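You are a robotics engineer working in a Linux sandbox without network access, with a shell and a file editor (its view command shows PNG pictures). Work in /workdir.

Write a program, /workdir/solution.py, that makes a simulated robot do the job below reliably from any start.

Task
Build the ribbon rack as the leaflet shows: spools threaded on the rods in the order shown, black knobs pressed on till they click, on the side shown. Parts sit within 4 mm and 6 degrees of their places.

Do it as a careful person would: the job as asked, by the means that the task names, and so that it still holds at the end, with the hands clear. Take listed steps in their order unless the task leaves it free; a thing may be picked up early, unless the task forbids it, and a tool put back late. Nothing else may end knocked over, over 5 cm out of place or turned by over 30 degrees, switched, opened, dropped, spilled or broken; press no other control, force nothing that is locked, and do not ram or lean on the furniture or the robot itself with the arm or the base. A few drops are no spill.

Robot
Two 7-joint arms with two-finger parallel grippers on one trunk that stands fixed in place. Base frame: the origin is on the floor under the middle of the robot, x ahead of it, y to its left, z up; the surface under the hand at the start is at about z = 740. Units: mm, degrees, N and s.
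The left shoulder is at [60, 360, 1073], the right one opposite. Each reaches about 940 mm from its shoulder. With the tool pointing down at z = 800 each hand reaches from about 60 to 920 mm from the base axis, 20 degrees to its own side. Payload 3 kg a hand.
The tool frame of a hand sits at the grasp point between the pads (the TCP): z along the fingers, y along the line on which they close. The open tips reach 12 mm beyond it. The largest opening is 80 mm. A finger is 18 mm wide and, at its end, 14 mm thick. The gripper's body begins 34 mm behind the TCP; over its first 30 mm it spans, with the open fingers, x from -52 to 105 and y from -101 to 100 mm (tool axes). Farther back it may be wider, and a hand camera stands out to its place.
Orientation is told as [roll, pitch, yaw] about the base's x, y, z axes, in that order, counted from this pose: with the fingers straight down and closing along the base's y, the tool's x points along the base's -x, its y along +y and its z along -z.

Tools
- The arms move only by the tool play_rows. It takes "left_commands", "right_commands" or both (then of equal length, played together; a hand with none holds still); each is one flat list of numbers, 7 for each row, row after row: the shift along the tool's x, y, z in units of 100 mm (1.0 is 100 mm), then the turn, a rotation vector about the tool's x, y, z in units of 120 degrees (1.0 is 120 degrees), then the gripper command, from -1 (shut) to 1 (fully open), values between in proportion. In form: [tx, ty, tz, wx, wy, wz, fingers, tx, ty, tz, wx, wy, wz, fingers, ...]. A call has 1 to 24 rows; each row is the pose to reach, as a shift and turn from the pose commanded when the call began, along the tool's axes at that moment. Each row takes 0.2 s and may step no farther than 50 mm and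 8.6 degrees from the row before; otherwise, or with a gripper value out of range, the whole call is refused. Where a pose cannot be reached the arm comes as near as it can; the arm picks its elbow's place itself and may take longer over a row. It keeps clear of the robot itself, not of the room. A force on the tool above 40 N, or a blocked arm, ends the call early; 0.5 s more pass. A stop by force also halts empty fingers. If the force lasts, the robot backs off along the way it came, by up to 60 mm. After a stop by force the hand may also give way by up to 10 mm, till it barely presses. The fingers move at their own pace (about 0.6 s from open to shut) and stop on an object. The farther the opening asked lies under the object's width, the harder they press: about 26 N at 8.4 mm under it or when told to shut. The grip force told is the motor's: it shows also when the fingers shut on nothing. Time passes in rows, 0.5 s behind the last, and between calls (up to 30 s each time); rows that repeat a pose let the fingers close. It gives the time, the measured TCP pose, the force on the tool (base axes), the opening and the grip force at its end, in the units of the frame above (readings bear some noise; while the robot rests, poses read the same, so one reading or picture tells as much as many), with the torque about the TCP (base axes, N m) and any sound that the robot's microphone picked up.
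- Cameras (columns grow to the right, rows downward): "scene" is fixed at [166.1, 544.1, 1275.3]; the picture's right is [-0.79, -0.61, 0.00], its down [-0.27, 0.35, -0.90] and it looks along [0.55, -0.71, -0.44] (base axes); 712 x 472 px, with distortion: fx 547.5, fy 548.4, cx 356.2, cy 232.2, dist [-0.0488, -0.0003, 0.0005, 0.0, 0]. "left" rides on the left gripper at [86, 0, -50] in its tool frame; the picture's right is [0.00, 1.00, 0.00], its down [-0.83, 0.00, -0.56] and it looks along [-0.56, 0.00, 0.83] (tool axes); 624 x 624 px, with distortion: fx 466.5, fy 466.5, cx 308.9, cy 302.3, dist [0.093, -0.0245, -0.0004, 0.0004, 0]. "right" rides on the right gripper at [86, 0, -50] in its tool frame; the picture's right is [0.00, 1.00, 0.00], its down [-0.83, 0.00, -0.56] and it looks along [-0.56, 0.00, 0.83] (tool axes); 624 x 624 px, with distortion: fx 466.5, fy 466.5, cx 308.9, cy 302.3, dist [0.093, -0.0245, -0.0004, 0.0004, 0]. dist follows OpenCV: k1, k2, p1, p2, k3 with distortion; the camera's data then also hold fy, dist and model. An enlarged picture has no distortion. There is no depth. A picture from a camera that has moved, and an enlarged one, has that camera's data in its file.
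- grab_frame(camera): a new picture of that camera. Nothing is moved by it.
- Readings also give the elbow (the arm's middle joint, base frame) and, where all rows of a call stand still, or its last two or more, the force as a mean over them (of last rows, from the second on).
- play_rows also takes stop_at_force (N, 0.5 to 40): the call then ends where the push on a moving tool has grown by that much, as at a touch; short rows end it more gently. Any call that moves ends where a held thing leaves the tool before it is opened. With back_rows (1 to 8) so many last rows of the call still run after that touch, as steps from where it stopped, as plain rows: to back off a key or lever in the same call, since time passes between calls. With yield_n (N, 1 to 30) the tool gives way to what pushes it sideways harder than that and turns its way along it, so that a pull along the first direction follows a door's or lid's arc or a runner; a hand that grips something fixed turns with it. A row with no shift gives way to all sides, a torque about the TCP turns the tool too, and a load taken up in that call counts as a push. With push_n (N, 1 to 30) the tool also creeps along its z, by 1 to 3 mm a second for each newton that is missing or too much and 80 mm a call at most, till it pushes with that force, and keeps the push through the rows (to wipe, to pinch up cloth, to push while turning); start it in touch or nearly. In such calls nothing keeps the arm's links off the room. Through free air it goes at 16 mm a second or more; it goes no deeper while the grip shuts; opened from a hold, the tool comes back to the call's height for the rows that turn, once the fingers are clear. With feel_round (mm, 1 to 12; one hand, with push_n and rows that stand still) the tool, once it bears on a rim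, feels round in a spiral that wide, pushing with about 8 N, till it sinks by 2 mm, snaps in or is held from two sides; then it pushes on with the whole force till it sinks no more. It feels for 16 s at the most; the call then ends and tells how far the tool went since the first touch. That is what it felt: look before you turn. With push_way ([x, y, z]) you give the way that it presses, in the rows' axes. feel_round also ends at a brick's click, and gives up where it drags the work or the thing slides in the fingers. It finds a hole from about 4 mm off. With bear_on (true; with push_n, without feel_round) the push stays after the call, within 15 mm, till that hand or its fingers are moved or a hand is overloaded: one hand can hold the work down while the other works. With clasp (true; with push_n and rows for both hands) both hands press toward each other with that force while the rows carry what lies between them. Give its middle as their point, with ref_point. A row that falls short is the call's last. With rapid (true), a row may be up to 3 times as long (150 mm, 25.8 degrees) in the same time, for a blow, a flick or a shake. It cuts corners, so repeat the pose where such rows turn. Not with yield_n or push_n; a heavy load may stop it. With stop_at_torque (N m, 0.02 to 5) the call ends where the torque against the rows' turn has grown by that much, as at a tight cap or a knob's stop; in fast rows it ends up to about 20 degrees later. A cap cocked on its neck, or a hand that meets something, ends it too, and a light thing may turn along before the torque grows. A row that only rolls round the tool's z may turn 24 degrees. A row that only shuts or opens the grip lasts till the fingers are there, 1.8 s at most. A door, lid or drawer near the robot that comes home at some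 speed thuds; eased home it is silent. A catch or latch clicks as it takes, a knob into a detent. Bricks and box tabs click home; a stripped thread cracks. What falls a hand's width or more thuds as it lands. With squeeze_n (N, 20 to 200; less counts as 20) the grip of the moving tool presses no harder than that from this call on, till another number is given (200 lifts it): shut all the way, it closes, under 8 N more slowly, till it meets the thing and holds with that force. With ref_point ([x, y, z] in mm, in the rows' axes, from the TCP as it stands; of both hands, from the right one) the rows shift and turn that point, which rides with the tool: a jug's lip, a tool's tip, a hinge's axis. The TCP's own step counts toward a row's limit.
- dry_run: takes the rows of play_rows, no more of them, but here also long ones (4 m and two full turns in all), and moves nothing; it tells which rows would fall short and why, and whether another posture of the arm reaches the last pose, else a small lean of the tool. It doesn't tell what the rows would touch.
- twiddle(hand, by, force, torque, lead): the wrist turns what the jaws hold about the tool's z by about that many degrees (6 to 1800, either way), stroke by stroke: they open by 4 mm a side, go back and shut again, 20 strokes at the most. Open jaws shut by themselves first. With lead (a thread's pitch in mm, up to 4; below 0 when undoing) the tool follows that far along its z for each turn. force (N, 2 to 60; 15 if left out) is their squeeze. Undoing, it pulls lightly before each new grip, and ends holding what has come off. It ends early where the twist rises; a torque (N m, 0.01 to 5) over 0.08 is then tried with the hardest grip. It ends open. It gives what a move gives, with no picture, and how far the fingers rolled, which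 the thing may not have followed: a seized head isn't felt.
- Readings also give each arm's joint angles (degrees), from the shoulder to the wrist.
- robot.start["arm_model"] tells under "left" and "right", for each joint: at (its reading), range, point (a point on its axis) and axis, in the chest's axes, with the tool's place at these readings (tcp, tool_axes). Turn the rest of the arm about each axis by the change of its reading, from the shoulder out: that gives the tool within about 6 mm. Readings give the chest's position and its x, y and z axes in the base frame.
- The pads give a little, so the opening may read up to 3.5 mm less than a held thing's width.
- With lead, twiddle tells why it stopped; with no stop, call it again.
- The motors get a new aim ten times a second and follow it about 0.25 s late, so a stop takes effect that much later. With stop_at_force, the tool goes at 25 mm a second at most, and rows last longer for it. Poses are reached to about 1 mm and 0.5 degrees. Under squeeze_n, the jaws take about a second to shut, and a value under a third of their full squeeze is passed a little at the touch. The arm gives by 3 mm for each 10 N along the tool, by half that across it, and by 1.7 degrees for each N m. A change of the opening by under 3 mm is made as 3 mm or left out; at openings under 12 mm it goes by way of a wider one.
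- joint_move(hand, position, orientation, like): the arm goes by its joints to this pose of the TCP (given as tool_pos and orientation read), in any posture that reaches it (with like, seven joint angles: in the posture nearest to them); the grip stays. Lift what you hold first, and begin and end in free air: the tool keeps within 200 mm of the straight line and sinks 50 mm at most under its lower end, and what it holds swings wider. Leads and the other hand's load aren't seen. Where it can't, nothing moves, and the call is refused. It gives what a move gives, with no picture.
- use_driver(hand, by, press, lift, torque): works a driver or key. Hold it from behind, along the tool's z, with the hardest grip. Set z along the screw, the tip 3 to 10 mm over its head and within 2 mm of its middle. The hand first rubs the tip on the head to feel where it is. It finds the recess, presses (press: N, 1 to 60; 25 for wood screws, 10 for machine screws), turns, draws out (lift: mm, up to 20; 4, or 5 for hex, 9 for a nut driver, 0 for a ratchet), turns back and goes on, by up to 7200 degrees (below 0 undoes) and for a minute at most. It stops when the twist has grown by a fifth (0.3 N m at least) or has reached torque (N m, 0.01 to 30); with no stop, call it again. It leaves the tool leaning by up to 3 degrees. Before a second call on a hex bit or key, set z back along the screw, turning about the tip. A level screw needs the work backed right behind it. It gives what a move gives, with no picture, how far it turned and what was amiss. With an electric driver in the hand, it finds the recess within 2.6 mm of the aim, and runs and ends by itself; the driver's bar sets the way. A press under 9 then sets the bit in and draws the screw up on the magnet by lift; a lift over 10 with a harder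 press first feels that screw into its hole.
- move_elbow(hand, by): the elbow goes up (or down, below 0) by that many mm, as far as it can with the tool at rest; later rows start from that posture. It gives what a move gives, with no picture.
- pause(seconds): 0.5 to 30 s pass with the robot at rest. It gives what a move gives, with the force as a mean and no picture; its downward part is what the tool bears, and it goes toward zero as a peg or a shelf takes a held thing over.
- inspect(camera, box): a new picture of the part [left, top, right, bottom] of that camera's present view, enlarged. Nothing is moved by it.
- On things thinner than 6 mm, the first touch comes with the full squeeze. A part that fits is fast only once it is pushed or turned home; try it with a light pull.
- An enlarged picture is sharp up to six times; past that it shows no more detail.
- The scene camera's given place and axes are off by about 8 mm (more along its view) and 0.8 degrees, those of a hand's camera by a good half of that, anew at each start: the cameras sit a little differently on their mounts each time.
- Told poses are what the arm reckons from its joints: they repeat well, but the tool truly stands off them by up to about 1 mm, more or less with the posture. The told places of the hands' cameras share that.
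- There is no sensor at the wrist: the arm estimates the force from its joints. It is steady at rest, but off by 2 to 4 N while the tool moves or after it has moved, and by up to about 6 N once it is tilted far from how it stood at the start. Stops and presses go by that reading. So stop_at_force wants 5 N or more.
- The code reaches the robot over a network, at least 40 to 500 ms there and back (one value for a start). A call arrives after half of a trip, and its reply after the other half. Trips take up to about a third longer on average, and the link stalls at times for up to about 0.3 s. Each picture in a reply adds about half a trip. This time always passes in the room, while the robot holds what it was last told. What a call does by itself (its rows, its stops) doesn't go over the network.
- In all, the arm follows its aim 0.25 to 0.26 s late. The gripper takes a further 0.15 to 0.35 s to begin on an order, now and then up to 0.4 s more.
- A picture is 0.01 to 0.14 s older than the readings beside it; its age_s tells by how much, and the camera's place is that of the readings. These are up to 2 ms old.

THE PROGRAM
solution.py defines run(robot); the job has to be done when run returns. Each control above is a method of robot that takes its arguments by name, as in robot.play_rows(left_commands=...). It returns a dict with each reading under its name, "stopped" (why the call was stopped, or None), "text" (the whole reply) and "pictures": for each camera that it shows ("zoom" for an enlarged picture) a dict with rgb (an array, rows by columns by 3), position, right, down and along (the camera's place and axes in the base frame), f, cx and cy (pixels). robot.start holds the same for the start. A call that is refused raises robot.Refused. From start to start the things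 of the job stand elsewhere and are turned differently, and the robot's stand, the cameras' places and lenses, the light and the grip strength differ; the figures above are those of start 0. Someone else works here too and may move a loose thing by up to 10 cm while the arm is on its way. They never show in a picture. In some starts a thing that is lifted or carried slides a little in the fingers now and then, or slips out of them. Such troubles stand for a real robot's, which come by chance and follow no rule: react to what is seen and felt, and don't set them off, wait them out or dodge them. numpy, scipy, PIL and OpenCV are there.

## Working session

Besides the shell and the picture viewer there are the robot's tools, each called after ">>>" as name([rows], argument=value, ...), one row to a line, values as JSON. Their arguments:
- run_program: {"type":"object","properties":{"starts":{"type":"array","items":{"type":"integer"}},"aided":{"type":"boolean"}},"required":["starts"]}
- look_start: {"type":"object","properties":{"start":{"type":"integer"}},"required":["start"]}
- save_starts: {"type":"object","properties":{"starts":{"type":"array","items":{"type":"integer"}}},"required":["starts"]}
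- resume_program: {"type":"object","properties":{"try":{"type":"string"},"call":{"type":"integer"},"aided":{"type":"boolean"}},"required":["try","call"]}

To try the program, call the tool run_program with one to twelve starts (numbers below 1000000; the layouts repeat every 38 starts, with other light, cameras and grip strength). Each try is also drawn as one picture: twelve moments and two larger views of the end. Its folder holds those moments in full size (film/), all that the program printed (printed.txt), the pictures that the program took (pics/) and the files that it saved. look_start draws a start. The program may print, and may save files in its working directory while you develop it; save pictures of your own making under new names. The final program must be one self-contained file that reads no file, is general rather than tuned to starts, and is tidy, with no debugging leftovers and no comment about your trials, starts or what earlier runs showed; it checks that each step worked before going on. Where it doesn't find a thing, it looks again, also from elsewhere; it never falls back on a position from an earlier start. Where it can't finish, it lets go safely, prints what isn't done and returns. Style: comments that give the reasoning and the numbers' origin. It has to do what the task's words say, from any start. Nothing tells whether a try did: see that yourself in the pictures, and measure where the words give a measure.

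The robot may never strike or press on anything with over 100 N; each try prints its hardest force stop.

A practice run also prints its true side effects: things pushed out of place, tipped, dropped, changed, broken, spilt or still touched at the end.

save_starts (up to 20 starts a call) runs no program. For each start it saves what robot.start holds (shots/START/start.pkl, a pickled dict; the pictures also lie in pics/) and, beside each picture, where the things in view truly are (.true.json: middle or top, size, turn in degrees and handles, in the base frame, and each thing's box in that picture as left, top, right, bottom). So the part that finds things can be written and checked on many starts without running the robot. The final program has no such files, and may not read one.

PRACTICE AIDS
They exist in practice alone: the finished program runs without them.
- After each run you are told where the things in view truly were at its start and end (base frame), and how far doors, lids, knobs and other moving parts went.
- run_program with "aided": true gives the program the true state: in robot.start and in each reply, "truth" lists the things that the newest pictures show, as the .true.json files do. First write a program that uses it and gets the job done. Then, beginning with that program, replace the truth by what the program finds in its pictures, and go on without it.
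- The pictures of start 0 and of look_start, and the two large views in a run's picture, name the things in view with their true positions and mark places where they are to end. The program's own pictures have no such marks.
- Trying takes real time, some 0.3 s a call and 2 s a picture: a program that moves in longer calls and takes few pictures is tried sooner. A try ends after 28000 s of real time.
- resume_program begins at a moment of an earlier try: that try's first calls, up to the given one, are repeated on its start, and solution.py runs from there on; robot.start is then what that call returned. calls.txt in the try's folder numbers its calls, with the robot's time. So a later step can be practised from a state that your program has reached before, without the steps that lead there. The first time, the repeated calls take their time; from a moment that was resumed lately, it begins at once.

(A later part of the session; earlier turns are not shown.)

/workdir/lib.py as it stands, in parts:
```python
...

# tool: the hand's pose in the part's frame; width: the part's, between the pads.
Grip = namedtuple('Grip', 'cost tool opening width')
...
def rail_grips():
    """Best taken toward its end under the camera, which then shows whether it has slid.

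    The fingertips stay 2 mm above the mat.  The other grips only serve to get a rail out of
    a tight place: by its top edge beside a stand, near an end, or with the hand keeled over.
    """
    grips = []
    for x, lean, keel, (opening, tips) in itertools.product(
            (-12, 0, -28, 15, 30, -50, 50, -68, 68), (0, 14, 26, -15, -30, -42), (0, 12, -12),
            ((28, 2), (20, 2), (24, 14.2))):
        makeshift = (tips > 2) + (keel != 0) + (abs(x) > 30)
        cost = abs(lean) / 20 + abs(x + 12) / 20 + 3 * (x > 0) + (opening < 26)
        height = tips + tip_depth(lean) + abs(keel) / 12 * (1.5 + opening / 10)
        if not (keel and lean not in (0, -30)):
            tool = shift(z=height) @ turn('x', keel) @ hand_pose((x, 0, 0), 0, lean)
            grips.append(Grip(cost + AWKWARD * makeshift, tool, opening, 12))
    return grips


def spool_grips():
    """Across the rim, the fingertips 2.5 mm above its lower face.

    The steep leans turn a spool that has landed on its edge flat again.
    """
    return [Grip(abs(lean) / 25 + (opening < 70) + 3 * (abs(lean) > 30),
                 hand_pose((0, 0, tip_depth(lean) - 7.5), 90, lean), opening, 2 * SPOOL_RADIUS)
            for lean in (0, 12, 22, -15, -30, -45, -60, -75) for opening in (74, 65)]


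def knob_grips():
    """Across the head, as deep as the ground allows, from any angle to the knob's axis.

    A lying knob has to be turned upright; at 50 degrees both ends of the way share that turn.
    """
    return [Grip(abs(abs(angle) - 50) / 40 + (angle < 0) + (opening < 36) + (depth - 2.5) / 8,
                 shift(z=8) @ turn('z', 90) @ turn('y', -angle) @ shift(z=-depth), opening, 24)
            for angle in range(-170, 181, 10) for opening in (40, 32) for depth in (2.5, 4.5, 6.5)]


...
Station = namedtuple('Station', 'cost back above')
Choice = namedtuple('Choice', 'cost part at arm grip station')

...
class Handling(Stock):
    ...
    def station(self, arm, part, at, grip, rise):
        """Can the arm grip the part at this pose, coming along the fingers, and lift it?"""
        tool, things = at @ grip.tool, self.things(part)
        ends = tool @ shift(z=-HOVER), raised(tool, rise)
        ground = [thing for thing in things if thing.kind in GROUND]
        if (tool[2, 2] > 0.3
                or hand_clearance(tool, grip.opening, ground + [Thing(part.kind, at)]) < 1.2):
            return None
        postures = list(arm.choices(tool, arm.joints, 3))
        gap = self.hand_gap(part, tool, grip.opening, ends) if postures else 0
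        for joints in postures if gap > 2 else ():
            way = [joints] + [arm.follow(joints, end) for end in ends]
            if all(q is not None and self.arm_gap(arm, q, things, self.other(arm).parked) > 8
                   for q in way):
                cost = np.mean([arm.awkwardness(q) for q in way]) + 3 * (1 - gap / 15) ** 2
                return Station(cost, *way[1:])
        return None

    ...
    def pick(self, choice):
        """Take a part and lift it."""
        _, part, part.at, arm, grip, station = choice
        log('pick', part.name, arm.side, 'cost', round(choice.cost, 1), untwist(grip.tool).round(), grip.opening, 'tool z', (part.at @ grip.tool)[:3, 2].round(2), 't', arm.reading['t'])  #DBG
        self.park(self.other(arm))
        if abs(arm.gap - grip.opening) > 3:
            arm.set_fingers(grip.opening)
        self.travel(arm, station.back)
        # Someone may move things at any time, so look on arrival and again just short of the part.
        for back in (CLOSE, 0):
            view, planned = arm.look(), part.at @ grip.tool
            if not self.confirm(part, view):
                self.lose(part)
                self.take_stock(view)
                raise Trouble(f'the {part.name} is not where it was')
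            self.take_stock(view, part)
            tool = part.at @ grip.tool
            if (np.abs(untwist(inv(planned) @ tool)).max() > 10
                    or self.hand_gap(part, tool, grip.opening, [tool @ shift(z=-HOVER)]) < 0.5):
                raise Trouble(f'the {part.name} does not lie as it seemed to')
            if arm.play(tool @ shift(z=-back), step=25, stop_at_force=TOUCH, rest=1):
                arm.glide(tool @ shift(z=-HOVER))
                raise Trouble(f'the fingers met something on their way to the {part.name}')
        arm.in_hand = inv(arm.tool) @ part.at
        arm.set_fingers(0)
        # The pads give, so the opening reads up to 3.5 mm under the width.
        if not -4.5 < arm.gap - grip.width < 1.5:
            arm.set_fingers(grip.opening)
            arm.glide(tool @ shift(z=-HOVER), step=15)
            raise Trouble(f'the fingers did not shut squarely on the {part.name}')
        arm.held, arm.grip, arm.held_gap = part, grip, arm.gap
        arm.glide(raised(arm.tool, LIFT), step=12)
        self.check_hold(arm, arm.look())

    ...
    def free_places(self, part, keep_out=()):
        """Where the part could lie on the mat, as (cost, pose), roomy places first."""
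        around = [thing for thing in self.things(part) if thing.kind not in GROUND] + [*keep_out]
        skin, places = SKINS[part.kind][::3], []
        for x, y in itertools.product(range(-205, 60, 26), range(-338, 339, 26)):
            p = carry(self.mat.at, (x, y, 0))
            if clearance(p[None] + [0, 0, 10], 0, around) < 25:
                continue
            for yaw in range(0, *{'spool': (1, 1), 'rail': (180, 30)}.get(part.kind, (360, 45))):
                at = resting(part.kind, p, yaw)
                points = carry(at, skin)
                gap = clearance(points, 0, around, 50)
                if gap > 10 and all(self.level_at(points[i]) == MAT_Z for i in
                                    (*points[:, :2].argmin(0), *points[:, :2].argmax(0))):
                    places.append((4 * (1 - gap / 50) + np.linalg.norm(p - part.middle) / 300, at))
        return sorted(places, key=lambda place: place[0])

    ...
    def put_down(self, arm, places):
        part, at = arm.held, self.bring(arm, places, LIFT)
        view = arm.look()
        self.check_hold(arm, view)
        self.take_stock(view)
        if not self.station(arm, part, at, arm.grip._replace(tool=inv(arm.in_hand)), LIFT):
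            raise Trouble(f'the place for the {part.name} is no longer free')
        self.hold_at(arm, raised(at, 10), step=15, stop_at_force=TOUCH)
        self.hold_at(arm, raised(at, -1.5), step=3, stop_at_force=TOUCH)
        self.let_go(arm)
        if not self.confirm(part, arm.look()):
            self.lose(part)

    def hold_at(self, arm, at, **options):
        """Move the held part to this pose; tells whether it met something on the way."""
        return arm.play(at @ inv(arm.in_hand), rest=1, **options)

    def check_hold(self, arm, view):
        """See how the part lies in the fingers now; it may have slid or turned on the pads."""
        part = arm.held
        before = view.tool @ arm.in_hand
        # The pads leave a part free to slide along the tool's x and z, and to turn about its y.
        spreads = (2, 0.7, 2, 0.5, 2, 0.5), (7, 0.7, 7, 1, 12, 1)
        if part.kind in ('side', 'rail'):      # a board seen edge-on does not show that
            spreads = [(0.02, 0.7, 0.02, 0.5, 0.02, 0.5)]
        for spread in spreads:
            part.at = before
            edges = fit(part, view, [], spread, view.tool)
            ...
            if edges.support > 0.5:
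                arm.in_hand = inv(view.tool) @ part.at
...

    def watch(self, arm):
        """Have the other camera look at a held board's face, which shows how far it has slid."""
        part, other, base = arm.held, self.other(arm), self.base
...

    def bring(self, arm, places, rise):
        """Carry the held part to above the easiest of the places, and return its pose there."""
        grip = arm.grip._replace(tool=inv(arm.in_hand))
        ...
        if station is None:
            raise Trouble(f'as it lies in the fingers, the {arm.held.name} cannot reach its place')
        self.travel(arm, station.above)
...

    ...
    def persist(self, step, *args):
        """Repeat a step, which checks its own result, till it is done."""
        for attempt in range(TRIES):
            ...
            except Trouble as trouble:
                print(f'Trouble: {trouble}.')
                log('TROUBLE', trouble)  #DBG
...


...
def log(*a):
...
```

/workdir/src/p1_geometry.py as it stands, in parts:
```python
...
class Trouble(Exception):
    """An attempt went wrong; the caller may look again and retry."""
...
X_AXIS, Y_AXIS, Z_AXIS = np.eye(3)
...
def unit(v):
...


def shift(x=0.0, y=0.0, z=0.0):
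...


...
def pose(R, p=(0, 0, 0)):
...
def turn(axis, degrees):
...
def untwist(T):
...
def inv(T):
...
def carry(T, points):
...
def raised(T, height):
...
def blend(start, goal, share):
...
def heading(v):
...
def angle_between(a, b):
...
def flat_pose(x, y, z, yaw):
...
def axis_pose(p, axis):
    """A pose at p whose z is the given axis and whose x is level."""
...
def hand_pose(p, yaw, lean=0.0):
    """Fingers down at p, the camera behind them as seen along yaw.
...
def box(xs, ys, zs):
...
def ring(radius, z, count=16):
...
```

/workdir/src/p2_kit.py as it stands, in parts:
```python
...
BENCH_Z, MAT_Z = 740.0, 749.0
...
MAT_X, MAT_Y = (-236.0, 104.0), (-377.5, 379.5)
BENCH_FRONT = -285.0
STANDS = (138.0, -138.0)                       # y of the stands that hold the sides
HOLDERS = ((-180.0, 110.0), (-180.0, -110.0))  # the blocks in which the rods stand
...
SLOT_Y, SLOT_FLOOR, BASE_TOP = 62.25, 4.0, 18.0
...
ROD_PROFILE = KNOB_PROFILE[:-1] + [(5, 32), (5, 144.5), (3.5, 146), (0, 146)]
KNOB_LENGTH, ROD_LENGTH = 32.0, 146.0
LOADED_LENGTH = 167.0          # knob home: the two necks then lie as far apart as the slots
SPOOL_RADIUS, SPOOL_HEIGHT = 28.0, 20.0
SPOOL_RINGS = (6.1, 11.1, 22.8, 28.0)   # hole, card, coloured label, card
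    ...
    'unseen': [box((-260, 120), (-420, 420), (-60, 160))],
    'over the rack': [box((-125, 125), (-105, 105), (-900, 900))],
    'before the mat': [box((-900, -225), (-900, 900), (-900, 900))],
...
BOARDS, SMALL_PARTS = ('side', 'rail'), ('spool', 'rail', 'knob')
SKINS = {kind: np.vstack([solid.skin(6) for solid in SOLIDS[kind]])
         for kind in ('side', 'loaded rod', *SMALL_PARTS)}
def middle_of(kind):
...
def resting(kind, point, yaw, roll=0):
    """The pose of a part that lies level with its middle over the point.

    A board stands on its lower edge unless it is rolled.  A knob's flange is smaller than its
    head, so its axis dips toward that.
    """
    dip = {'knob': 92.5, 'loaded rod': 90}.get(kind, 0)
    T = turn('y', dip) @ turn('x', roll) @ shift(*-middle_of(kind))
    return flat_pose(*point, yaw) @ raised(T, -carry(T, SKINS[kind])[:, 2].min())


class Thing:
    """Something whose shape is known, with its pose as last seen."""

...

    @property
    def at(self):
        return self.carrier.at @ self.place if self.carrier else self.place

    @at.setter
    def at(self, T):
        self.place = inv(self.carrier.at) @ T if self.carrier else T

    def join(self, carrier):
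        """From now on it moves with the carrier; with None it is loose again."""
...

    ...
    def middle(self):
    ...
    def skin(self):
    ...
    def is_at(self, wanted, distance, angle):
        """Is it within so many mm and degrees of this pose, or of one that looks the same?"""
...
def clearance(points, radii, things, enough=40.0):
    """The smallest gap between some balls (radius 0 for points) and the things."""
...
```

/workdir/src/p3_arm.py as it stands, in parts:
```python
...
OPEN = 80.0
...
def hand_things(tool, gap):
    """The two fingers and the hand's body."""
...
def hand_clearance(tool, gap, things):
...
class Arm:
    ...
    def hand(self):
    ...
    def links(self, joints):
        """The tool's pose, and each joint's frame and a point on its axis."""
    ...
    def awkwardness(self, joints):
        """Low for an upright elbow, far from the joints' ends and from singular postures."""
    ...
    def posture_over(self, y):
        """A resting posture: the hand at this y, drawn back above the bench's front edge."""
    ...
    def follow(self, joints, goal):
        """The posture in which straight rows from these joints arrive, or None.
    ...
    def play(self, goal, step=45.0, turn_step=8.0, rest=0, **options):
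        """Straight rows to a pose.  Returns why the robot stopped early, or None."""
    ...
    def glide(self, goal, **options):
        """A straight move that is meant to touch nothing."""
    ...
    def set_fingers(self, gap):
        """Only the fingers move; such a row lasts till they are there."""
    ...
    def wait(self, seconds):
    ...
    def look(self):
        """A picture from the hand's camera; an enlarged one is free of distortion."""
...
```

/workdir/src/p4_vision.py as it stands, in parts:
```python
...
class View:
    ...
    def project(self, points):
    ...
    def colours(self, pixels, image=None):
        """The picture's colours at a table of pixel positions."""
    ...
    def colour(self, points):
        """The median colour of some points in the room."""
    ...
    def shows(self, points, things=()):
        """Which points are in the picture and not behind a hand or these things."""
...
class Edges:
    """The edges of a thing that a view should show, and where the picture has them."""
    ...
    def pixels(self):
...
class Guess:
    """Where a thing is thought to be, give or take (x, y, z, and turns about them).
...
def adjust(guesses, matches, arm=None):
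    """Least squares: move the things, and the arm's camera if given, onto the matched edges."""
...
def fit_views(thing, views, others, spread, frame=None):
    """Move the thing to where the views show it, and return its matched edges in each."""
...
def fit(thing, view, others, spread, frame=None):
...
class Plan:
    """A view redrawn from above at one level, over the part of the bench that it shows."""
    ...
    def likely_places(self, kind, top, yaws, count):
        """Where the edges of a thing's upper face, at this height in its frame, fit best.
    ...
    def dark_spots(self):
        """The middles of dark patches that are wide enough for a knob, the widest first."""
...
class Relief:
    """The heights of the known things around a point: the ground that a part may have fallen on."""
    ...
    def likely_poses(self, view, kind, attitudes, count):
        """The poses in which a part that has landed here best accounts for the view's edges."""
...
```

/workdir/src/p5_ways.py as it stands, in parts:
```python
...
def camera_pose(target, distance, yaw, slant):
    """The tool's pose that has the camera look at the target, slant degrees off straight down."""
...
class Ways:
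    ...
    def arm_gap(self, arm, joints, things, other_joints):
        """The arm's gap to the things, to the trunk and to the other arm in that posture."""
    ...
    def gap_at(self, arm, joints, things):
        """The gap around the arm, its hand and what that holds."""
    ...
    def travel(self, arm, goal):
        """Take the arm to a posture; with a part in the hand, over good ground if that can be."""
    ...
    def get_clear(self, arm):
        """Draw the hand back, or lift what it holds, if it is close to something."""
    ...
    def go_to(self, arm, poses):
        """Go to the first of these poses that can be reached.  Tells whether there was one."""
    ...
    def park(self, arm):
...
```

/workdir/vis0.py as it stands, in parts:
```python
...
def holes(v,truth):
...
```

```bash
cd /workdir && for r in runs/024_start*; do grep -E "^ +hold " $r/log.txt; done | awk '{n=$2; s=$4; if($2=="loaded"){s=$5}; if(n!="side"&&n!="rail"&&n!="knob"&&n!="loaded"&&n!="black"&&n!="white") n="spool"; print n, s}' | python -c "
import sys,collections,numpy as np
d=collections.defaultdict(list)
for l in sys.stdin: a,b=l.split(); d[a].append(float(b))
for k,v in d.items(): print(k,len(v),np.percentile(v,[0,5,10,25,50,90]).round(2))"; grep -hE "FIT" runs/024_start*/log.txt | sed -E 's/ +/ /g' | cut -c1-90; grep -h "leant" runs/024_start0/log.txt | head -2 | cut -c100-400
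```

```text
knob 28 [0.2  0.23 0.27 0.36 0.9  0.98]
side 50 [0.7  0.78 0.8  0.83 0.86 0.9 ]
rail 38 [0.64 0.71 0.73 0.82 0.92 1.  ]
spool 53 [0.81 0.83 0.85 0.9  0.92 0.94]
white 11 [0.89 0.9  0.9  0.92 0.94 0.96]
black 12 [0.88 0.89 0.9  0.91 0.94 0.98]
loaded 29 [0.43 0.45 0.5  0.56 0.76 0.9 ]
FIT side 0.8 0.2 [-0. -0.6 0.3 0.2 0.1 0.2] [('rack side', [795.0, -2.0, 811.0], -90.0, 0)
FIT side 0.6 0.5 [0.5 0. 0.3 0.2 0. 0.5] [('rack side', [745.0, -76.0, 815.0], -89.0, 0), 
FIT rail 0.7 2.0 [ 0. -0.1 0.6 -2. -0.1 0.1] [('ross rail', [800.0, 50.0, 759.0], -2.0, 0)
FIT rail 1.4 1.4 [1.3 0.2 0.1 1.4 0.1 0.1] [('ross rail', [670.0, -140.0, 794.0], -89.0, 0
FIT side 1.2 0.2 [-0.4 -0.7 0.6 0.2 0. 0.2] [('rack side', [788.0, 95.0, 811.0], -89.0, 0)
FIT side 1.9 0.6 [ 0.3 -1.4 0.7 0.3 -0. 0.6] [('rack side', [743.0, 19.0, 815.0], -90.0, 0
FIT rail 1.6 2.4 [-1.3 -1.1 -0.7 -2.4 -0.1 -0.1] [('ross rail', [793.0, 147.0, 759.0], -1.
FIT rail 2.9 1.8 [ 1.4 2.1 -1.8 1.8 0.1 -0. ] [('ross rail', [667.0, -43.0, 794.0], -91.0,
FIT side 1.3 0.3 [-0.5 -0.7 0.8 0.3 0. 0.3] [('rack side', [795.0, 48.0, 811.0], -90.0, 0)
FIT side 1.6 0.4 [ 0.2 -1.3 0.7 0.1 -0.1 0.4] [('rack side', [749.0, -28.0, 815.0], -90.0,
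FIT rail 1.4 1.9 [-1.4 -0.3 0.3 -1.9 -0.1 -0.1] [('ross rail', [824.0, -91.0, 874.0], 89.0
FIT side 1.2 0.2 [-0.4 -0.6 0.7 0.2 0. 0.2] [('rack side', [797.0, 104.0, 811.0], -89.0, 0
FIT side 1.5 0.7 [ 0.3 -1.2 0.1 0.2 -0.1 0.7] [('rack side', [751.0, 27.0, 815.0], -89.0, 
FIT rail 1.2 1.6 [-1.2 -0. 0.1 -1.6 -0. 0.3] [('ross rail', [802.0, 156.0, 759.0], -1.0, 0
FIT rail 1.8 1.9 [ 1.2 1.1 -0.9 1.9 0.2 -0. ] [('ross rail', [675.0, -35.0, 794.0], -90.0,
FIT loaded rod 1.8 0.9 [-2.6 1.6 0.2 0.3 0.8 0.1] [('ibbon rod', [781.0, -26.0, 848.0], 0.
FIT side 1.4 0.3 [-0.6 -0.7 0.8 0.3 0. 0.3] [('rack side', [745.0, 148.0, 811.0], -90.0, 0
FIT side 0.7 0.3 [ 0.4 -0.2 0.4 0.1 0. 0.3] [('rack side', [699.0, 73.0, 815.0], -91.0, 0)
FIT rail 0.7 1.9 [-0.1 -0.2 0.7 -1.9 0.1 -0.2] [('ross rail', [639.0, 183.0, 759.0], 1.0, 
FIT rail 1.5 1.5 [ 1.4 0.6 0.1 1.5 0. -0.1] [('ross rail', [622.0, 10.0, 794.0], -91.0, 0)
FIT loaded rod 0.5 0.5 [-0.7 -0.1 -0.5 0.1 0.5 -0.1] [('ibbon rod', [728.0, 21.0, 848.0], 
FIT side 1.3 0.2 [-0.5 -0.8 0.5 0.2 0.1 0.1] [('rack side', [750.0, 151.0, 811.0], -90.0, 
FIT side 1.3 0.6 [ 0.6 -0.9 -0.2 0.2 -0.1 0.6] [('rack side', [704.0, 74.0, 815.0], -91.0,
FIT rail 1.9 3.1 [1.7 0.8 0.7 3. 0.2 0.3] [('ross rail', [780.0, 10.0, 874.0], -91.0, 0), 
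FIT rail 2.1 1.4 [-1.6 -1.5 -0.6 -1.4 -0.3 0.6] [('ross rail', [780.0, 10.0, 874.0], -91.0
FIT loaded rod 3.5 0.9 [-3.6 1. 2.5 0.3 0.8 0.3] [('ibbon rod', [735.0, 19.0, 848.0], -1.0
FIT loaded rod 7.3 3.0 [ 0.5 -4.3 7.3 -2.8 -0.9 -0. ] [('ibbon rod', [734.0, 15.0, 857.0],
o 7 N': ''}
 [  5  43   0  91 -32  53 -64]  {'the right forearm leant on something, up to 7 N': ''}
```

```bash
cd /workdir && cat > src/p6_stock.py <<'EOF'
# --------------------------------------------------------------------------
# Keeping track of the parts
# --------------------------------------------------------------------------

GROUND = ('mat', 'bench')
# A label's colour over that of the card around it, which takes the light and the cast out.
LABELS = {'red': (0.88, 0.27, 0.36), 'orange': (1.07, 0.74, 0.47), 'yellow': (1.10, 1.14, 0.65),
          'green': (0.36, 0.83, 0.56), 'teal': (0.30, 0.93, 1.19), 'blue': (0.28, 0.46, 1.21),
          'purple': (0.52, 0.31, 1.09), 'pink': (1.11, 0.87, 1.35), 'white': (1.16, 1.34, 1.77),
          'black': (0.20, 0.22, 0.28)}
# How far from where it was seen a part may be taken up again, as x, y, z and turns about them.
# Spools and knobs may lean over the mat's edge.
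SPREADS = {'base': (4, 4, 0.7, 0.2, 0.2, 2), 'rail': (9, 4, 1, 1, 1, 2),
           'spool': (4, 4, 2, 6, 6, 0.01), 'knob': (3, 3, 3, 4, 12, 0.01),
           'side': (2, 2, 1, 1, 0.3, 0.5), 'rod': (2, 2, 1, 1.5, 1.5, 0.01),
           'loaded rod': (3, 3, 3, 2, 2, 0.01), 'layout': (4, 4, 4, 0.4, 0.4, 1)}
# The share of edges borne out: a part in plain view has over 0.8, a look-alike up to 0.7.
SURE, LIKELY = 0.78, 0.55
# How a fallen part may lie, as (step of yaw, pitches, rolls): level, or else leaning.
ATTITUDES = {'side': [(5, [0], [0, 90, -90]), (6, [0, 10, -10], range(-105, 106, 15))],
             'rail': [(4, [0], [0, 90]), (5, range(8, 49, 8), [0, 90])],
             'spool': [(15, [0, 90], [0]), (20, range(15, 76, 15), [0])],
             'knob': [(15, [0, 92.5, 180], [0]), (20, [50, 70, 115, 135], [0])],
             'loaded rod': [(5, [0, 90], [0]), (5, range(50, 83, 8), [0])]}


def label_colour(view, spool):
    """The name of the colour on the face that the view shows."""
    face = 10 * np.sign(carry(inv(spool.at), view.pose[:3, 3])[2])
    points = [carry(spool.at, ring(radius, face, 48)) for radius in (17, 25.4)]
    shown = view.shows(points[0]) & view.shows(points[1])
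    if not shown.any():
        return None
    label, card = (view.colours(view.project(p[shown])[None])[0] for p in points)
    ratio = np.median((label + 5) / (card + 5), 0)
    log('    ratio', ratio)  #DBG
    return min(LABELS, key=lambda name: np.linalg.norm(np.log(ratio / LABELS[name])))


def looks_right(edges, least):
    """Are the edges there, and has the thing the colour that it should?"""
    view, thing = edges.view, edges.thing
    if edges.support < least:
        return False
    if thing.name in LABELS:
        return label_colour(view, thing) == thing.name
    if thing.kind == 'knob':
        shade = view.colours(edges.pixels[None] * 0.7 + edges.pixels.mean(0) * 0.3)[0]
        return np.median(shade, 0).max() < 0.6 * np.median(view.image)
    if thing.kind == 'rail':
        # Wooden, and unlike a strip of the bench it does not run on beyond its ends.
        def along(*xs):
            return carry(thing.at, [(x, 0, 10) for x in xs]) + (0, 0, 6)

        red, _, blue = view.colour(along(*range(-70, 71, 10)))
        steps = [np.log((view.colour(along(72 * end)) + 10) / (view.colour(along(94 * end)) + 10))
                 for end in (1, -1) if view.shows(along(72 * end, 94 * end)).all()]
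        return red > 1.05 * blue and all(np.linalg.norm(step) > 0.15 for step in steps)
    return True


def joint_support(matches):
    """The share of a thing's edges that several views bear out; nothing if they show few."""
    counts = np.array([len(edges.points) for edges in matches])
    if sum(edges.share for edges in matches) < 0.3 * len(matches):
        return 0.0
    return counts @ [edges.support for edges in matches] / counts.sum()


class Stock(Ways):
    """Finds the parts and keeps their places up to date."""

    def __init__(self, robot):
        super().__init__(robot)
        self.mat = self.base = None
        self.rods = []
        # The parts whose places are not known.
        self.astray = ([Thing('spool', None, colour) for colour in LABELS]
                       + [Thing(kind, None) for kind in ('rail', 'rail', 'knob', 'knob')])

    def named(self, name):
        return [part for part in self.parts + self.astray if part.name == name]

    def lose(self, part):
        part.join(None)
        self.parts.remove(part)
        self.astray.append(part)

    def regain(self, part, at):
        part.at = at
        self.astray.remove(part)
        self.parts.append(part)
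        log('   found', part.name, (inv(self.mat.at) @ np.r_[part.middle, 1])[:3].round(1), 'x', part.at[:3, 0].round(2), 'z', part.at[:3, 2].round(2))  #DBG

    def in_the_way(self):
        """What may hide something from a camera."""
        return self.parts + [thing for thing in self.furniture if thing.kind in ('stand', 'holder')]

    def level_at(self, point):
        """The height of the mat, or of the bench beside it."""
        x, y, _ = carry(inv(self.mat.at), point)
        return MAT_Z if MAT_X[0] < x < MAT_X[1] and MAT_Y[0] < y < MAT_Y[1] else BENCH_Z

    def levelled(self, part):
        """The nearest pose in which the part would rest on the mat, the bench or the base."""
        up = part.at[2, :3]
        if part.kind in BOARDS or abs(up[2]) > 0.7:
            level_up = up * (np.abs(up) == np.abs(up).max())
        else:
            level_up = np.r_[unit(up[:2]), -np.radians(KNOB_DIP) * (part.kind == 'knob')]
        R = part.at[:3, :3] @ Rotation.align_vectors([up], [level_up])[0].as_matrix()
        T = pose(R, part.middle) @ shift(*-middle_of(part.kind))
        levels = [self.level_at(part.middle)]
        if clearance(np.array([(*part.middle[:2], MAT_Z + 9)]), 0, [self.base]) < 0:
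            levels = [MAT_Z + BASE_TOP] + [MAT_Z + SLOT_FLOOR] * (part.kind == 'side')
        return raised(T, min(levels - carry(T, SKINS[part.kind])[:, 2].min(), key=abs))

    def rest(self, edges):
        """One view tells height poorly, so a loose part that nearly lies level is taken to."""
        part = edges.thing
        if part.kind not in SKINS or part.carrier or part.witnesses:
            return edges
        twin = Thing(part.kind, self.levelled(part))
        if not part.is_at(twin.at, 6, 12 if part.kind == 'knob' else 5):
            return edges
        rested = fit(twin, edges.view, [other for other in self.in_the_way() if other is not part],
                     (3, 3, 0.1, 0.1, 0.1, 3), shift(*twin.middle))
        if rested.support < edges.support - 0.2:
            return edges
        part.at, rested.thing = twin.at, part
        return rested

    def spot(self, view, kind):
        """Level parts of this kind that the view shows and that are not known, as matched edges."""
        known = self.in_the_way()
        if kind == 'spool':
            guesses = [[T] for T in Plan(view, MAT_Z + 20).likely_places(kind, 10, [0], 12)]
        elif kind == 'knob':
            guesses = []
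            for spot in Plan(view, MAT_Z + 10, known).dark_spots():
                x, y, _ = carry(inv(self.mat.at), spot)
                if BENCH_FRONT - 10 < x < MAT_X[1] and abs(y) < MAT_Y[1] + 30 and len(guesses) < 8:
                    p = [*spot[:2], self.level_at(spot)]
                    guesses.append([resting(kind, p, yaw) for yaw in range(0, 360, 30)]
                                   + [shift(*p), raised(shift(*p), KNOB_LENGTH) @ turn('x', 180)])
        else:
            plan = Plan(view, MAT_Z + 20, known)
            guesses = [[T] for T in plan.likely_places(kind, 20, np.arange(-90, 90, 2.5), 6)]
        found = []
        for poses in guesses:
            if self.is_taken(Thing(kind, poses[0]), found):
                continue
            fits = [fit(Thing(kind, T), view, known, SPREADS[kind]) for T in poses]
            edges = self.rest(max(fits, key=lambda edges: edges.support))
            log('   spot', kind, edges.thing.middle.round(1), 'support', round(edges.support, 2), 'share', round(edges.share, 2), looks_right(edges, SURE))  #DBG
            if edges.share > 0.6 and looks_right(edges, SURE):
                found += [] if self.is_taken(edges.thing, found) else [edges]
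        return sorted(found, key=lambda edges: -edges.support)

    def is_taken(self, thing, found=()):
        """Would the thing lie in another, or off the bench?"""
        others = self.in_the_way() + [edges.thing for edges in found]
        x, y, _ = carry(inv(self.mat.at), thing.middle)
        return (not (BENCH_FRONT - 15 < x < 190 and abs(y) < 560)
                or clearance(thing.middle[None], 0, others) < 3)

    def confirm(self, part, view, spread=None):
        """Refit a part: True if it is there, False if it is gone, None if the view cannot tell."""
        before = part.at
        edges = self.rest(fit_views(part, [view] + part.witnesses, self.in_the_way(),
                                    SPREADS[part.kind] if spread is None else spread)[0])
        there = looks_right(edges, LIKELY)
        log('   confirm', part.name, 'support', round(edges.support, 2), 'share', round(edges.share, 2), there, 'moved', untwist(inv(before) @ part.at).round(1), 'at', part.middle.round(1))  #DBG
        if not there or len(edges.points) < 30:
            part.at = before
            return False if edges.share > 0.6 else None
        return True

    def take_stock(self, view, *but):
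        """Strike off the small parts that are gone from their places, and add those that show."""
        for part in self.things(*but):
            if part.kind in SMALL_PARTS and not part.carrier:
                in_view = Edges(view, part, self.in_the_way()).share > 0.8
                if in_view and self.confirm(part, view) is False:
                    self.lose(part)
        for kind in SMALL_PARTS:
            if any(part.kind == kind for part in self.astray):
                for edges in self.spot(view, kind):
                    name = label_colour(view, edges.thing) if kind == 'spool' else kind
                    for part in [part for part in self.astray if part.name == name][:1]:
                        self.regain(part, edges.thing.at)

    # ---- the first look round

    def find_mat(self, view):
        """Place the mat by its edges, holders and stands, and with it the room."""
        places = Plan(view, MAT_Z + 6).likely_places('layout', 6, np.arange(-5, 5.5, 1), 4)
        fits = [fit(Thing('layout', T), view, [], SPREADS['layout']) for T in places]
        best = max(fits, key=lambda edges: edges.support * min(edges.share, 0.4), default=None)
        log('   mat', np.round([(e.support, e.share) for e in fits], 2).tolist())  #DBG
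        if best is None or best.support < 0.5 or best.share < 0.25:
            return False
        self.lay_out(flat_pose(*best.thing.at[:2, 3], MAT_Z, heading(best.thing.at[:3, 0])))
        return True

    def lay_out(self, M):
        """Set down all that goes with the mat's pose."""
        self.mat = Thing('mat', M)
        self.furniture = ([self.mat] + [Thing(kind, M) for kind in ('bench', 'room', 'cloths')]
                          + [Thing('stand', M @ shift(y=y)) for y in STANDS]
                          + [Thing('holder', M @ shift(x, y)) for x, y in HOLDERS])
        self.base = Thing('base', M @ shift(x=-20))
        self.rods = [Thing('rod', M @ shift(x, y)) for x, y in HOLDERS]
        self.parts = [self.base, *self.rods] + [Thing('side', M @ shift(y=y)) for y in STANDS]
        self.bad_ground = [Thing('before the mat', M), Thing('over the rack', self.base.at)]
        self.bad_ground[1].join(self.base)
        self.lane = carry(M, [(-200, y, 0) for y in (-140, 0, 140)])
        for arm in self.arms:
            arm.parked = arm.posture_over(M[1, 3] + 420 * arm.outward)

    def find_base(self, view, ahead):
        """Find the base, with what is built on it; of its two like ends, take that lying ahead."""
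        base, before, found = self.base, self.base.at, []
        others = [thing for thing in self.in_the_way() if base not in (thing, thing.carrier)]
        plan = Plan(view, MAT_Z + BASE_TOP, others)
        for base.at in plan.likely_places('base', BASE_TOP, ahead + np.arange(-90, 90, 2.5), 6):
            edges = fit(base, view, self.in_the_way(), SPREADS['base'])
            log('   spot base', base.middle.round(1), round(heading(base.at[:3, 0]), 1), 'support', round(edges.support, 2), 'share', round(edges.share, 2))  #DBG
            if edges.share > 0.25 and edges.support > 0.65:
                found.append((edges.support, base.at))
        base.at = max(found, key=lambda pair: pair[0], default=(0, before))[1]
        return bool(found)

    def calibrate(self, arm, views):
        """Find how the camera sits on the hand: each spool must lie at one place in all views."""
        spools, matches = [], []
        for view in views:
            for edges in self.spot(view, 'spool'):
                name = edges.thing.name = label_colour(view, edges.thing)
                same = [spool for spool in spools if spool.name == name
                        and np.linalg.norm(spool.middle - edges.thing.middle) < 25]
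                spools += [] if same else [edges.thing]
                # Keep the matched points where they are on the spool as it was first seen.
                edges.thing = (same or [edges.thing])[0]
                matches.append(edges)
        for _ in range(2):
            guesses = []
            for spool in spools:
                if angle_between(spool.at[:3, 2], Z_AXIS) < 3:
                    spool.at = shift(*spool.middle[:2], MAT_Z + SPOOL_HEIGHT / 2)
                    guesses.append(Guess(spool, (9, 9, 0.5, 0.3, 0.3, 0.01)))
                else:
                    guesses.append(Guess(spool, (9, 9, 5, 5, 5, 0.01)))
            adjust(guesses, matches, arm)
            log('  calibrated', arm.side, arm.mount, [round(float(np.median(np.abs(e.misses))), 2) for e in matches])  #DBG
            # A spool that was moved between two views does not fit, and is left out.
            matches = [edges for edges in matches if np.median(np.abs(edges.misses)) < 1]
        return len(matches) - len({edges.thing for edges in matches}) >= 4

    def overviews(self, arms):
        """Pictures of the middle of the mat, and of each arm's own half from several sides."""
        for arm, (x, y, distance, yaw, slant) in itertools.product(arms, (
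                (-135, 20, 390, 0, 20), (-80, 270, 350, 0, 24), (-70, 270, 330, -50, 30),
                (-70, 270, 320, 60, 30), (-100, 280, 230, 20, 20))):
            targets = carry(self.mat.at, [(x - back, y * arm.outward, 0) for back in (0, 30, 60)])
            poses = [camera_pose(target, distance, yaw * arm.outward, slant) for target in targets]
            if not arm.held and self.go_to(arm, poses):
                yield arm.look()

    def first_look(self):
        """Find the mat, set up both cameras and take stock."""
        left, right = self.arms
        for arm, x, y in ((left, 640, -40), (right, 640, -40), (left, 660, 60), (right, 660, -140)):
            if self.go_to(arm, [camera_pose(np.array([x, y, MAT_Z]), 410, 0, 20)]):
                if self.find_mat(arm.look()):
                    break
        else:
            raise Trouble('the mat with the kit is nowhere to be seen')
        views = {}
        for arm in (arm, arm.partner):
            views[arm] = list(self.overviews([arm]))
            if not self.calibrate(arm, views[arm]):
                raise Trouble(f'the {arm.side} camera sees too few spools to be set up')
        self.find_mat(views[arm][0])
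        # The rack is built with its tall end to the back or, on a crosswise base, to the right.
        if not any(self.find_base(view, -45) for view in views[left] + views[right]):
            raise Trouble('the base is nowhere to be seen')
        for pair in itertools.zip_longest(views[left], views[right]):
            for view in filter(None, pair):
                self.take_stock(view)

    # ---- parts that have fallen or were moved

    def nearest_arms(self, point):
        return sorted(self.arms, key=lambda arm: np.linalg.norm(arm.tool[:3, 3] - point))

    def views_of(self, point, distance, yaws, slants=(45, 35)):
        """Pictures of a point from aslant, along those of these headings that an arm manages."""
        for arm, yaw in itertools.product(self.nearest_arms(point), yaws):
            poses = [camera_pose(point, distance, yaw, slant) for slant in slants]
            if not arm.held and self.go_to(arm, poses):
                yield arm.look()

    def guesses(self, part, views, centre):
        """Lists of poses that a fallen part may have, those that are cheapest to find first."""
        yield part.haunts
        ground = [thing for thing in self.things() if thing.kind != 'room']
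        # It may also have slid under something that stands out from the rack or a rod.
        reliefs = [Relief(centre, things)
                   for things in (ground, [thing for thing in ground if not thing.carrier])]
        for step, pitches, rolls in ATTITUDES[part.kind]:
            attitudes = [turn('z', yaw) @ turn('y', pitch) @ turn('x', roll) for yaw, pitch, roll
                         in itertools.product(range(0, 360, step), pitches, rolls)]
            for relief in reliefs:
                yield [T for view in views
                       for T in relief.likely_poses(view, part.kind, attitudes, 6)]

    def refine(self, part, views, at):
        """Fit a twin of the part to the views, starting from this pose."""
        twin = Thing(part.kind, at, part.name)
        for spread in ((4, 4, 4, 5, 5, 4), (1.5, 1.5, 1.5, 1.5, 1.5, 1.5)):
            matches = fit_views(twin, views, self.in_the_way(), spread)
        return matches

    def right_way_round(self, part, views, matches):
        """A rail differs from its upturned self only by the notches, a rod by its knob's colour."""
        at = matches[0].thing.at
        upturned = at @ shift(*2 * middle_of(part.kind)) @ turn('x', 180)
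        if part.kind == 'rail':
            return max(matches, self.refine(part, views, upturned), key=joint_support)
        if part.kind == 'loaded rod':
            head, knob = (sum(view.colour(carry(T, ring(5, 7))).sum() for view in views)
                          for T in (at, upturned))
            matches[0].thing.at = at if knob < head else upturned
        return matches

    def hunt(self, part, centre):
        """Look from three sides for a part that may lie anyhow near this point."""
        centre = np.array([*centre[:2], MAT_Z + 20])
        views = list(itertools.islice(
            self.views_of(centre, 310, (0, 65, -65, 35, -35, 100, -100), (30, 20, 40)), 3))
        for view in views:
            self.take_stock(view)
        for poses in self.guesses(part, views, centre):
            if part not in self.astray or len(views) < 2:
                break
            fits = [self.refine(part, views, T) for T in poses]
            for matches in sorted(fits, key=joint_support, reverse=True):
                twin = matches[0].thing
                log('   hunt', part.name, twin.middle.round(), 'z', twin.at[:3, 2].round(2), round(joint_support(matches), 2), [(round(e.support, 2), round(e.share, 2), looks_right(e, LIKELY)) for e in matches], self.is_taken(twin))  #DBG
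                if joint_support(matches) < FALLEN:
                    break
                if (any(looks_right(edges, LIKELY) for edges in matches)
                        and (poses is part.haunts or not self.is_taken(twin))):
                    self.regain(part, self.right_way_round(part, views, matches)[0].thing.at)
                    part.witnesses = [] if part.is_at(self.levelled(part), 3, 3) else views
                    break

    def seek(self, part):
        """Find a part that is astray: where it was last, else anywhere on the mat."""
        if part.at is not None:
            self.hunt(part, part.middle)
        views = self.overviews(self.arms)
        while part in self.astray and part.kind in SMALL_PARTS and (view := next(views, None)):
            self.take_stock(view)
        tiles = carry(self.mat.at, box((-170, -10), (-290, -100, 100, 290), (0,)))
        if part.at is not None:
            tiles = sorted(tiles, key=lambda centre: np.linalg.norm(centre - part.middle))
        for centre in tiles:
            if part in self.astray:
                self.hunt(part, centre)


EOF
python - <<'EOF'
def sub(f,a,b,n=1):
    s=open(f).read(); assert s.count(a)>=1,(f,a); open(f,'w').write(s.replace(a,b) if n==0 else s.replace(a,b,n))
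sub('src/p6_stock.py','SURE, LIKELY = 0.78, 0.55\n','SURE, LIKELY = 0.78, 0.55\nFALLEN = 0.62      # for several views together, which never agree quite as well\n')
sub('src/p2_kit.py',"KNOB_LENGTH, ROD_LENGTH = 32.0, 146.0\n","KNOB_LENGTH, ROD_LENGTH = 32.0, 146.0\nKNOB_DIP = 2.5                 # a lying knob dips toward its flange, which is the smaller end\n")
sub('src/p2_kit.py','''    """The pose of a part that lies level with its middle over the point.

    A board stands on its lower edge unless it is rolled.  A knob's flange is smaller than its
    head, so its axis dips toward that.
    """
    dip = {'knob': 92.5, 'loaded rod': 90}.get(kind, 0)
''','''    """The pose of a part that lies with its middle over the point; unrolled, a board stands."""
    dip = {'knob': 90 + KNOB_DIP, 'loaded rod': 90}.get(kind, 0)
''')
EOF
cat > src/p7_handling.py <<'EOF'
# --------------------------------------------------------------------------
# Grips
# --------------------------------------------------------------------------

AWKWARD = 7.5       # a grip's cost; plain ones cost under 4, those at the edge of reach up to 7


@dataclass(eq=False)
class Grip:
    cost: float
    tool: np.ndarray      # the hand's pose in the part's frame
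    opening: float
    width: float          # the part's, between the pads

    @property
    def for_letting_go(self):
        """The fingers need to open less when they begin on the part."""
        return replace(self, opening=min(self.opening, self.width + 7))


def reaching_down(x, tips, yaw, lean):
    """The hand over (x, 0), with its fingertips' lowest corner at this height."""
    depth = 12 * np.cos(np.radians(lean)) + 9 * abs(np.sin(np.radians(lean)))
    return hand_pose((x, 0, tips + depth), yaw, lean)


def side_grips():
    """On solid wood with the palm clear of the tall end, best over the centre of gravity.

    A side that lies on its face can only be taken across its low end, from foot to shoulder.
    """
    grips = [Grip(cost + abs(lean) / 15, hand_pose(point, 0, lean), 34, 12)
             for cost, point in ((0, (13, 0, 93)), (4, (49, 0, 101)))
             for lean in (0, 10, 20, -10, -20, -30)]
    for (cost, x, width), roll, yaw, lean, tips in itertools.product(
            ((0, -19, 69.3), (2, -45, 66)), (90, -90), (0, 180), (0, 20, -20, 40, -40), (2, 5)):
        tool = shift(z=width / 2) @ turn('x', roll) @ reaching_down(x, tips - 6, yaw, lean)
        grips.append(Grip(AWKWARD + cost + abs(lean) / 20 + tips / 2, tool, OPEN, width))
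    return grips


def rail_grips():
    """Best taken toward its end under the camera, which then shows whether it has slid.

    The fingertips stay 2 mm above the mat.  The other grips only serve to get a rail out of
    a tight place (by its top edge, near an end, with the hand keeled over) or when it has toppled.
    """
    grips = []
    for x, lean, keel, (opening, tips) in itertools.product(
            (-12, 0, -28, 15, 30, -45, 45, -70, 70), (0, 14, 26, -15, -30, -42), (0, 12, -12),
            ((28, 2), (20, 2), (24, 14.2))):
        makeshift = (tips > 2) + (keel != 0) + (abs(x) > 30)
        cost = abs(lean) / 20 + abs(x + 12) / 20 + 3 * (x > 0) + (opening < 26)
        tips += abs(keel) / 12 * (1.5 + opening / 10)
        if not (keel and lean not in (0, -30)):
            tool = shift(z=tips) @ turn('x', keel) @ reaching_down(x, 0, 0, lean)
            grips.append(Grip(cost + AWKWARD * makeshift, tool, opening, 12))
    for (roll, width, height), x, lean, spare in itertools.product(
            ((90, 20, 12), (-90, 20, 12), (180, 12, 20)), (45, -45, 0, 72, -72),
            (0, 20, -20, -40), (16, 8)):
        tool = shift(z=10) @ turn('x', roll) @ reaching_down(x, 2 - height / 2, 0, lean)
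        cost = AWKWARD + abs(lean) / 20 + abs(abs(x) - 45) / 15 + (spare < 10)
        grips.append(Grip(cost, tool, width + spare, width))
    return grips


def spool_grips():
    """Across the rim, the fingertips 2.5 mm above its lower face.

    The steep leans turn a spool that has landed on its edge flat again.
    """
    return [Grip(abs(lean) / 25 + (opening < 70) + 3 * (abs(lean) > 30),
                 reaching_down(0, 2.5 - SPOOL_HEIGHT / 2, 90, lean), opening, 2 * SPOOL_RADIUS)
            for lean in (0, 12, 22, -15, -30, -45, -60, -75) for opening in (74, 65)]


def knob_grips():
    """Across the head, as deep as the ground allows, from any angle to the knob's axis.

    A lying knob has to be turned upright; at 50 degrees both ends of the way share that turn.
    A grip on its two ends only serves to get it out of a tight place.
    """
    grips = [Grip(abs(abs(angle) - 50) / 40 + (angle < 0) + (opening < 36) + (depth - 2.5) / 8,
                  shift(z=8) @ turn('z', 90) @ turn('y', -angle) @ shift(z=-depth), opening, 24)
             for angle in range(-170, 181, 10) for opening in (40, 32) for depth in (2.5, 4.5, 6.5)]
    for yaw, lean, tips in itertools.product((0, 180), (0, 20, -20, -40), (-9, -3)):
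        tool = shift(z=KNOB_LENGTH / 2) @ turn('x', 90) @ reaching_down(0, tips, yaw, lean)
        grips.append(Grip(AWKWARD + abs(lean) / 20 + (tips > -9), tool, 42, KNOB_LENGTH))
    return grips


def rod_grips():
    """Across the spools near the middle; held by an end, a loaded rod droops out of the pads.

    Best with a pad on two spools, which keeps the rod from tilting in their holes.
    """
    return [Grip(cost + abs(abs(lean) - 90) / 20 + (lean > 0) + depth / 4 + (opening < 70),
                 hand_pose((0, 0, z), 90, lean) @ shift(z=-depth), opening, 2 * SPOOL_RADIUS)
            for cost, z in ((0, 92), (0.3, 72), (2.5, 112), (2.5, 52))
            for lean in (-90, -75, -60, -105, 90, 75, 105) for depth in (1, 5)
            for opening in (72, 65)]


GRIPS = {kind: sorted(grips(), key=lambda grip: grip.cost) for kind, grips in (
    ('side', side_grips), ('rail', rail_grips), ('spool', spool_grips), ('knob', knob_grips),
    ('loaded rod', rod_grips))}
ROLLS = {'knob': (0, 15, -15), 'spool': (0, 20, -20), 'loaded rod': (0, 20, -20, 35, -35, 48, -48)}


def likenesses(kind, at):
    """The poses that a part at this one cannot be told from, each with a cost for gripping so.

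    Grips on round parts close along x, so on a lying part x is best kept level.
    """
    if kind in BOARDS:
        return [(0, at)] if kind == 'side' else [(0, at), (0, at @ turn('z', 180))]
    axis = at[:3, 2]
    if abs(axis[2]) > 0.7:
        axes = [-axis if kind == 'spool' and axis[2] < 0 else axis]
        spins = [(0, spin) for spin in range(0, 360, 15)]
    else:
        axes = [axis, -axis] if kind == 'spool' else [axis]
        spins = [(abs(roll) / 30, roll + half) for roll in ROLLS[kind] for half in (0, 180)]
    return [(cost, axis_pose(at[:3, 3], axis) @ turn('z', spin))
            for cost, spin in spins for axis in axes]


# --------------------------------------------------------------------------
# Choosing a grip
# --------------------------------------------------------------------------

HOVER = 75.0        # this far back from a grip, the camera looks right at it
CLOSE = 40.0        # and from here the fingertips are still above the parts that lie flat
LIFT = 35.0         # clears a stand, a holder and the parts that lie flat

# How an arm gets to a part and away with it: its posture drawn back along the fingers, its
# posture with the part lifted, and the shift that lifts it.
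Station = namedtuple('Station', 'cost back above lift')
Choice = namedtuple('Choice', 'cost part at arm grip station', defaults=[None] * 5)


def hand_gap(tool, end, opening, things):
    """The hand's least gap to the things, up to 15 mm, on the straight way from a grip."""
    gap = 15.0
    for share in (0, 0.2, 0.4, 0.7, 1):
        if gap > 0:
            gap = min(gap, hand_clearance(blend(tool, end, share), opening, things))
    return gap


def fingers_gap(tool, opening, things):
    """The same for the way along the fingers."""
    return hand_gap(tool, tool @ shift(z=-HOVER), opening, things)


class Grasping(Stock):
    """Finds the grips that serve at both ends of a part's way."""

    def __init__(self, robot):
        super().__init__(robot)
        self.failed = []      # the tool's poses in the grips that went wrong

    def above_ground(self, *but):
        return [thing for thing in self.things(*but) if thing.kind not in GROUND]

    def station(self, arm, part, at, grip, rise, extra=(), other_joints=None):
        """Can the arm grip the part at this pose, coming along the fingers, and lift it?"""
        tool, around = at @ grip.tool, self.above_ground(part) + [*extra]
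        ground = [thing for thing in self.furniture if thing.kind in GROUND]
        itself = Thing(part.kind, at)
        if tool[2, 2] > 0.3 or hand_clearance(tool, grip.opening, ground + [itself]) < 1.2:
            return None
        postures = list(arm.choices(tool, arm.joints, 3))
        gap_in = fingers_gap(tool, grip.opening, around) if postures else 0
        if gap_in < 2:
            return None
        lifts = [shift(z=rise)]
        # Under the ledge, or at the edge of reach, a free part may yet come out along the fingers.
        slanting = tool[:3, 2] * rise / min(tool[2, 2], -0.5)
        if all(clearance(itself.skin + share * slanting, 0, around) > 2 for share in (0, 0.5, 1)):
            lifts.append(shift(*slanting))
        other_joints = arm.partner.parked if other_joints is None else other_joints
        for detour, lift in enumerate(lifts):
            gap = min(gap_in, hand_gap(tool, lift @ tool, grip.width, around))
            for joints in postures if gap > 2 else ():
                way = [joints] + [arm.follow(joints, end)
                                  for end in (tool @ shift(z=-HOVER), lift @ tool)]
                if all(q is not None and self.arm_gap(arm, q, ground + around, other_joints) > 8
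                       for q in way):
                    cost = np.mean([arm.awkwardness(q) for q in way]) + 3 * (1 - gap / 15) ** 2
                    return Station(cost + detour + self.mistrust(tool), *way[1:], lift)
        return None

    def mistrust(self, tool):
        """A grip like one that has failed costs more, so that another is tried."""
        changes = [untwist(inv(tool) @ failed) for failed in self.failed]
        return 2.5 * sum(np.abs(change).max() < 20 for change in changes)

    def best_station(self, arm, part, grip, places, rise, limit=np.inf, extra=()):
        """The easiest of some places (cost, pose) for a part so held, if any is under the limit."""
        best = Choice(limit)
        for cost, at in sorted(((cost + more, at) for cost, place in places
                                for more, at in likenesses(part.kind, place)),
                               key=lambda place: place[0]):
            station = cost < best.cost - 0.3 and self.station(arm, part, at, grip, rise, extra)
            if station and cost + station.cost < best.cost:
                best = Choice(cost + station.cost, part, at, arm, grip, station)
        return best if best.arm else Choice(np.inf)

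    def placing(self, part, places, rise):
        """A function that tells what it costs an arm to bring the part there with a grip."""
        return functools.cache(lambda arm, grip: self.best_station(
            arm, part, grip.for_letting_go, places, rise).cost)

    def best_grip(self, part, onward, extra=()):
        """The easiest way to take the part, given the cost of going on with each grip."""
        best = Choice(np.inf)
        for grip, arm in itertools.product(GRIPS[part.kind], self.arms):
            taking = self.best_station(arm, part, grip, [(grip.cost, part.at)], LIFT, best.cost,
                                       extra)
            if taking.arm and taking.cost + onward(arm, grip) < best.cost:
                best = taking._replace(cost=taking.cost + onward(arm, grip))
        return best

    def counter_grips(self, part, arm, grip, placing):
        """How the other hand could take a board so held and place it, as (grip, likeness)."""
        for other, (_, like) in itertools.product(GRIPS[part.kind], likenesses(part.kind, shift())):
            tool = like @ other.tool
            if (other.cost < AWKWARD
                    and fingers_gap(tool, other.opening, hand_things(grip.tool, grip.width)) > 5
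                    and fingers_gap(grip.tool, grip.opening, hand_things(tool, other.width)) > 5
                    and placing(arm.partner, other) < np.inf):
                yield other, like

    def best_meeting(self, giver, placing):
        """Where in mid-air a board is best passed on: the giver's posture, the taker's choice."""
        part, taker, things = giver.held, giver.partner, self.things()
        grips = list(itertools.islice(self.counter_grips(part, giver, giver.grip, placing), 5))
        posture, best = None, Choice(np.inf)
        # Low and beside the rack is best, in case it falls again.
        for (cost, y, z), yaw, roll in itertools.product(
                ((0, 230, 130), (0, -230, 130), (1, 200, 210), (1, -200, 210), (3, 0, 250)),
                range(0, 360, 30), range(0, 360, 45)):
            at = (self.mat.at @ flat_pose(-130, y, z, yaw) @ turn('x', roll)
                  @ shift(*-middle_of(part.kind)))
            tool = at @ inv(part.place)
            for joints in giver.choices(tool, giver.joints, 2) if tool[2, 2] < 0.2 else ():
                own = cost + giver.awkwardness(joints)
                if (own > best.cost or self.gap_at(giver, joints, things) < 15
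                        or giver.follow(joints, tool @ shift(z=-HOVER)) is None):
                    continue
                for grip, like in grips:
                    station = self.station(taker, part, at @ like, grip, 0,
                                           hand_things(tool, giver.gap), joints)
                    total = own + grip.cost + placing(taker, grip) + (station or Choice(np.inf)).cost
                    if total < best.cost:
                        posture, best = joints, Choice(total, part, at @ like, taker, grip, station)
        return posture, best

    def free_places(self, part, keep_out=()):
        """Where the part could lie on the mat, as (cost, pose), roomy places first."""
        around, places = self.above_ground(part) + [*keep_out], []
        # One hand cannot turn a board over, so it stays the way up that it is or was taken.
        up = -inv(part.place)[:3, 2] if part.carrier in self.arms else part.at[2, :3]
        roll = 90 * round(heading(up[:0:-1]) / 90) if part.kind in BOARDS else 0
        yaws = {'spool': [0], 'rail': range(0, 360, 30)}.get(part.kind, range(0, 360, 45))
        for x, y in itertools.product(range(-190, 60, 26), range(-338, 339, 26)):
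            p = carry(self.mat.at, (x, y, 0))
            for yaw in yaws if clearance(p[None] + [0, 0, 10], 0, around) > 25 else ():
                at = resting(part.kind, p, yaw, roll)
                points = carry(at, SKINS[part.kind][::3])
                gap = clearance(points, 0, around, 60)
                outermost = points[[*points[:, :2].argmin(0), *points[:, :2].argmax(0)]]
                if gap > 10 and all(self.level_at(point) == MAT_Z for point in outermost):
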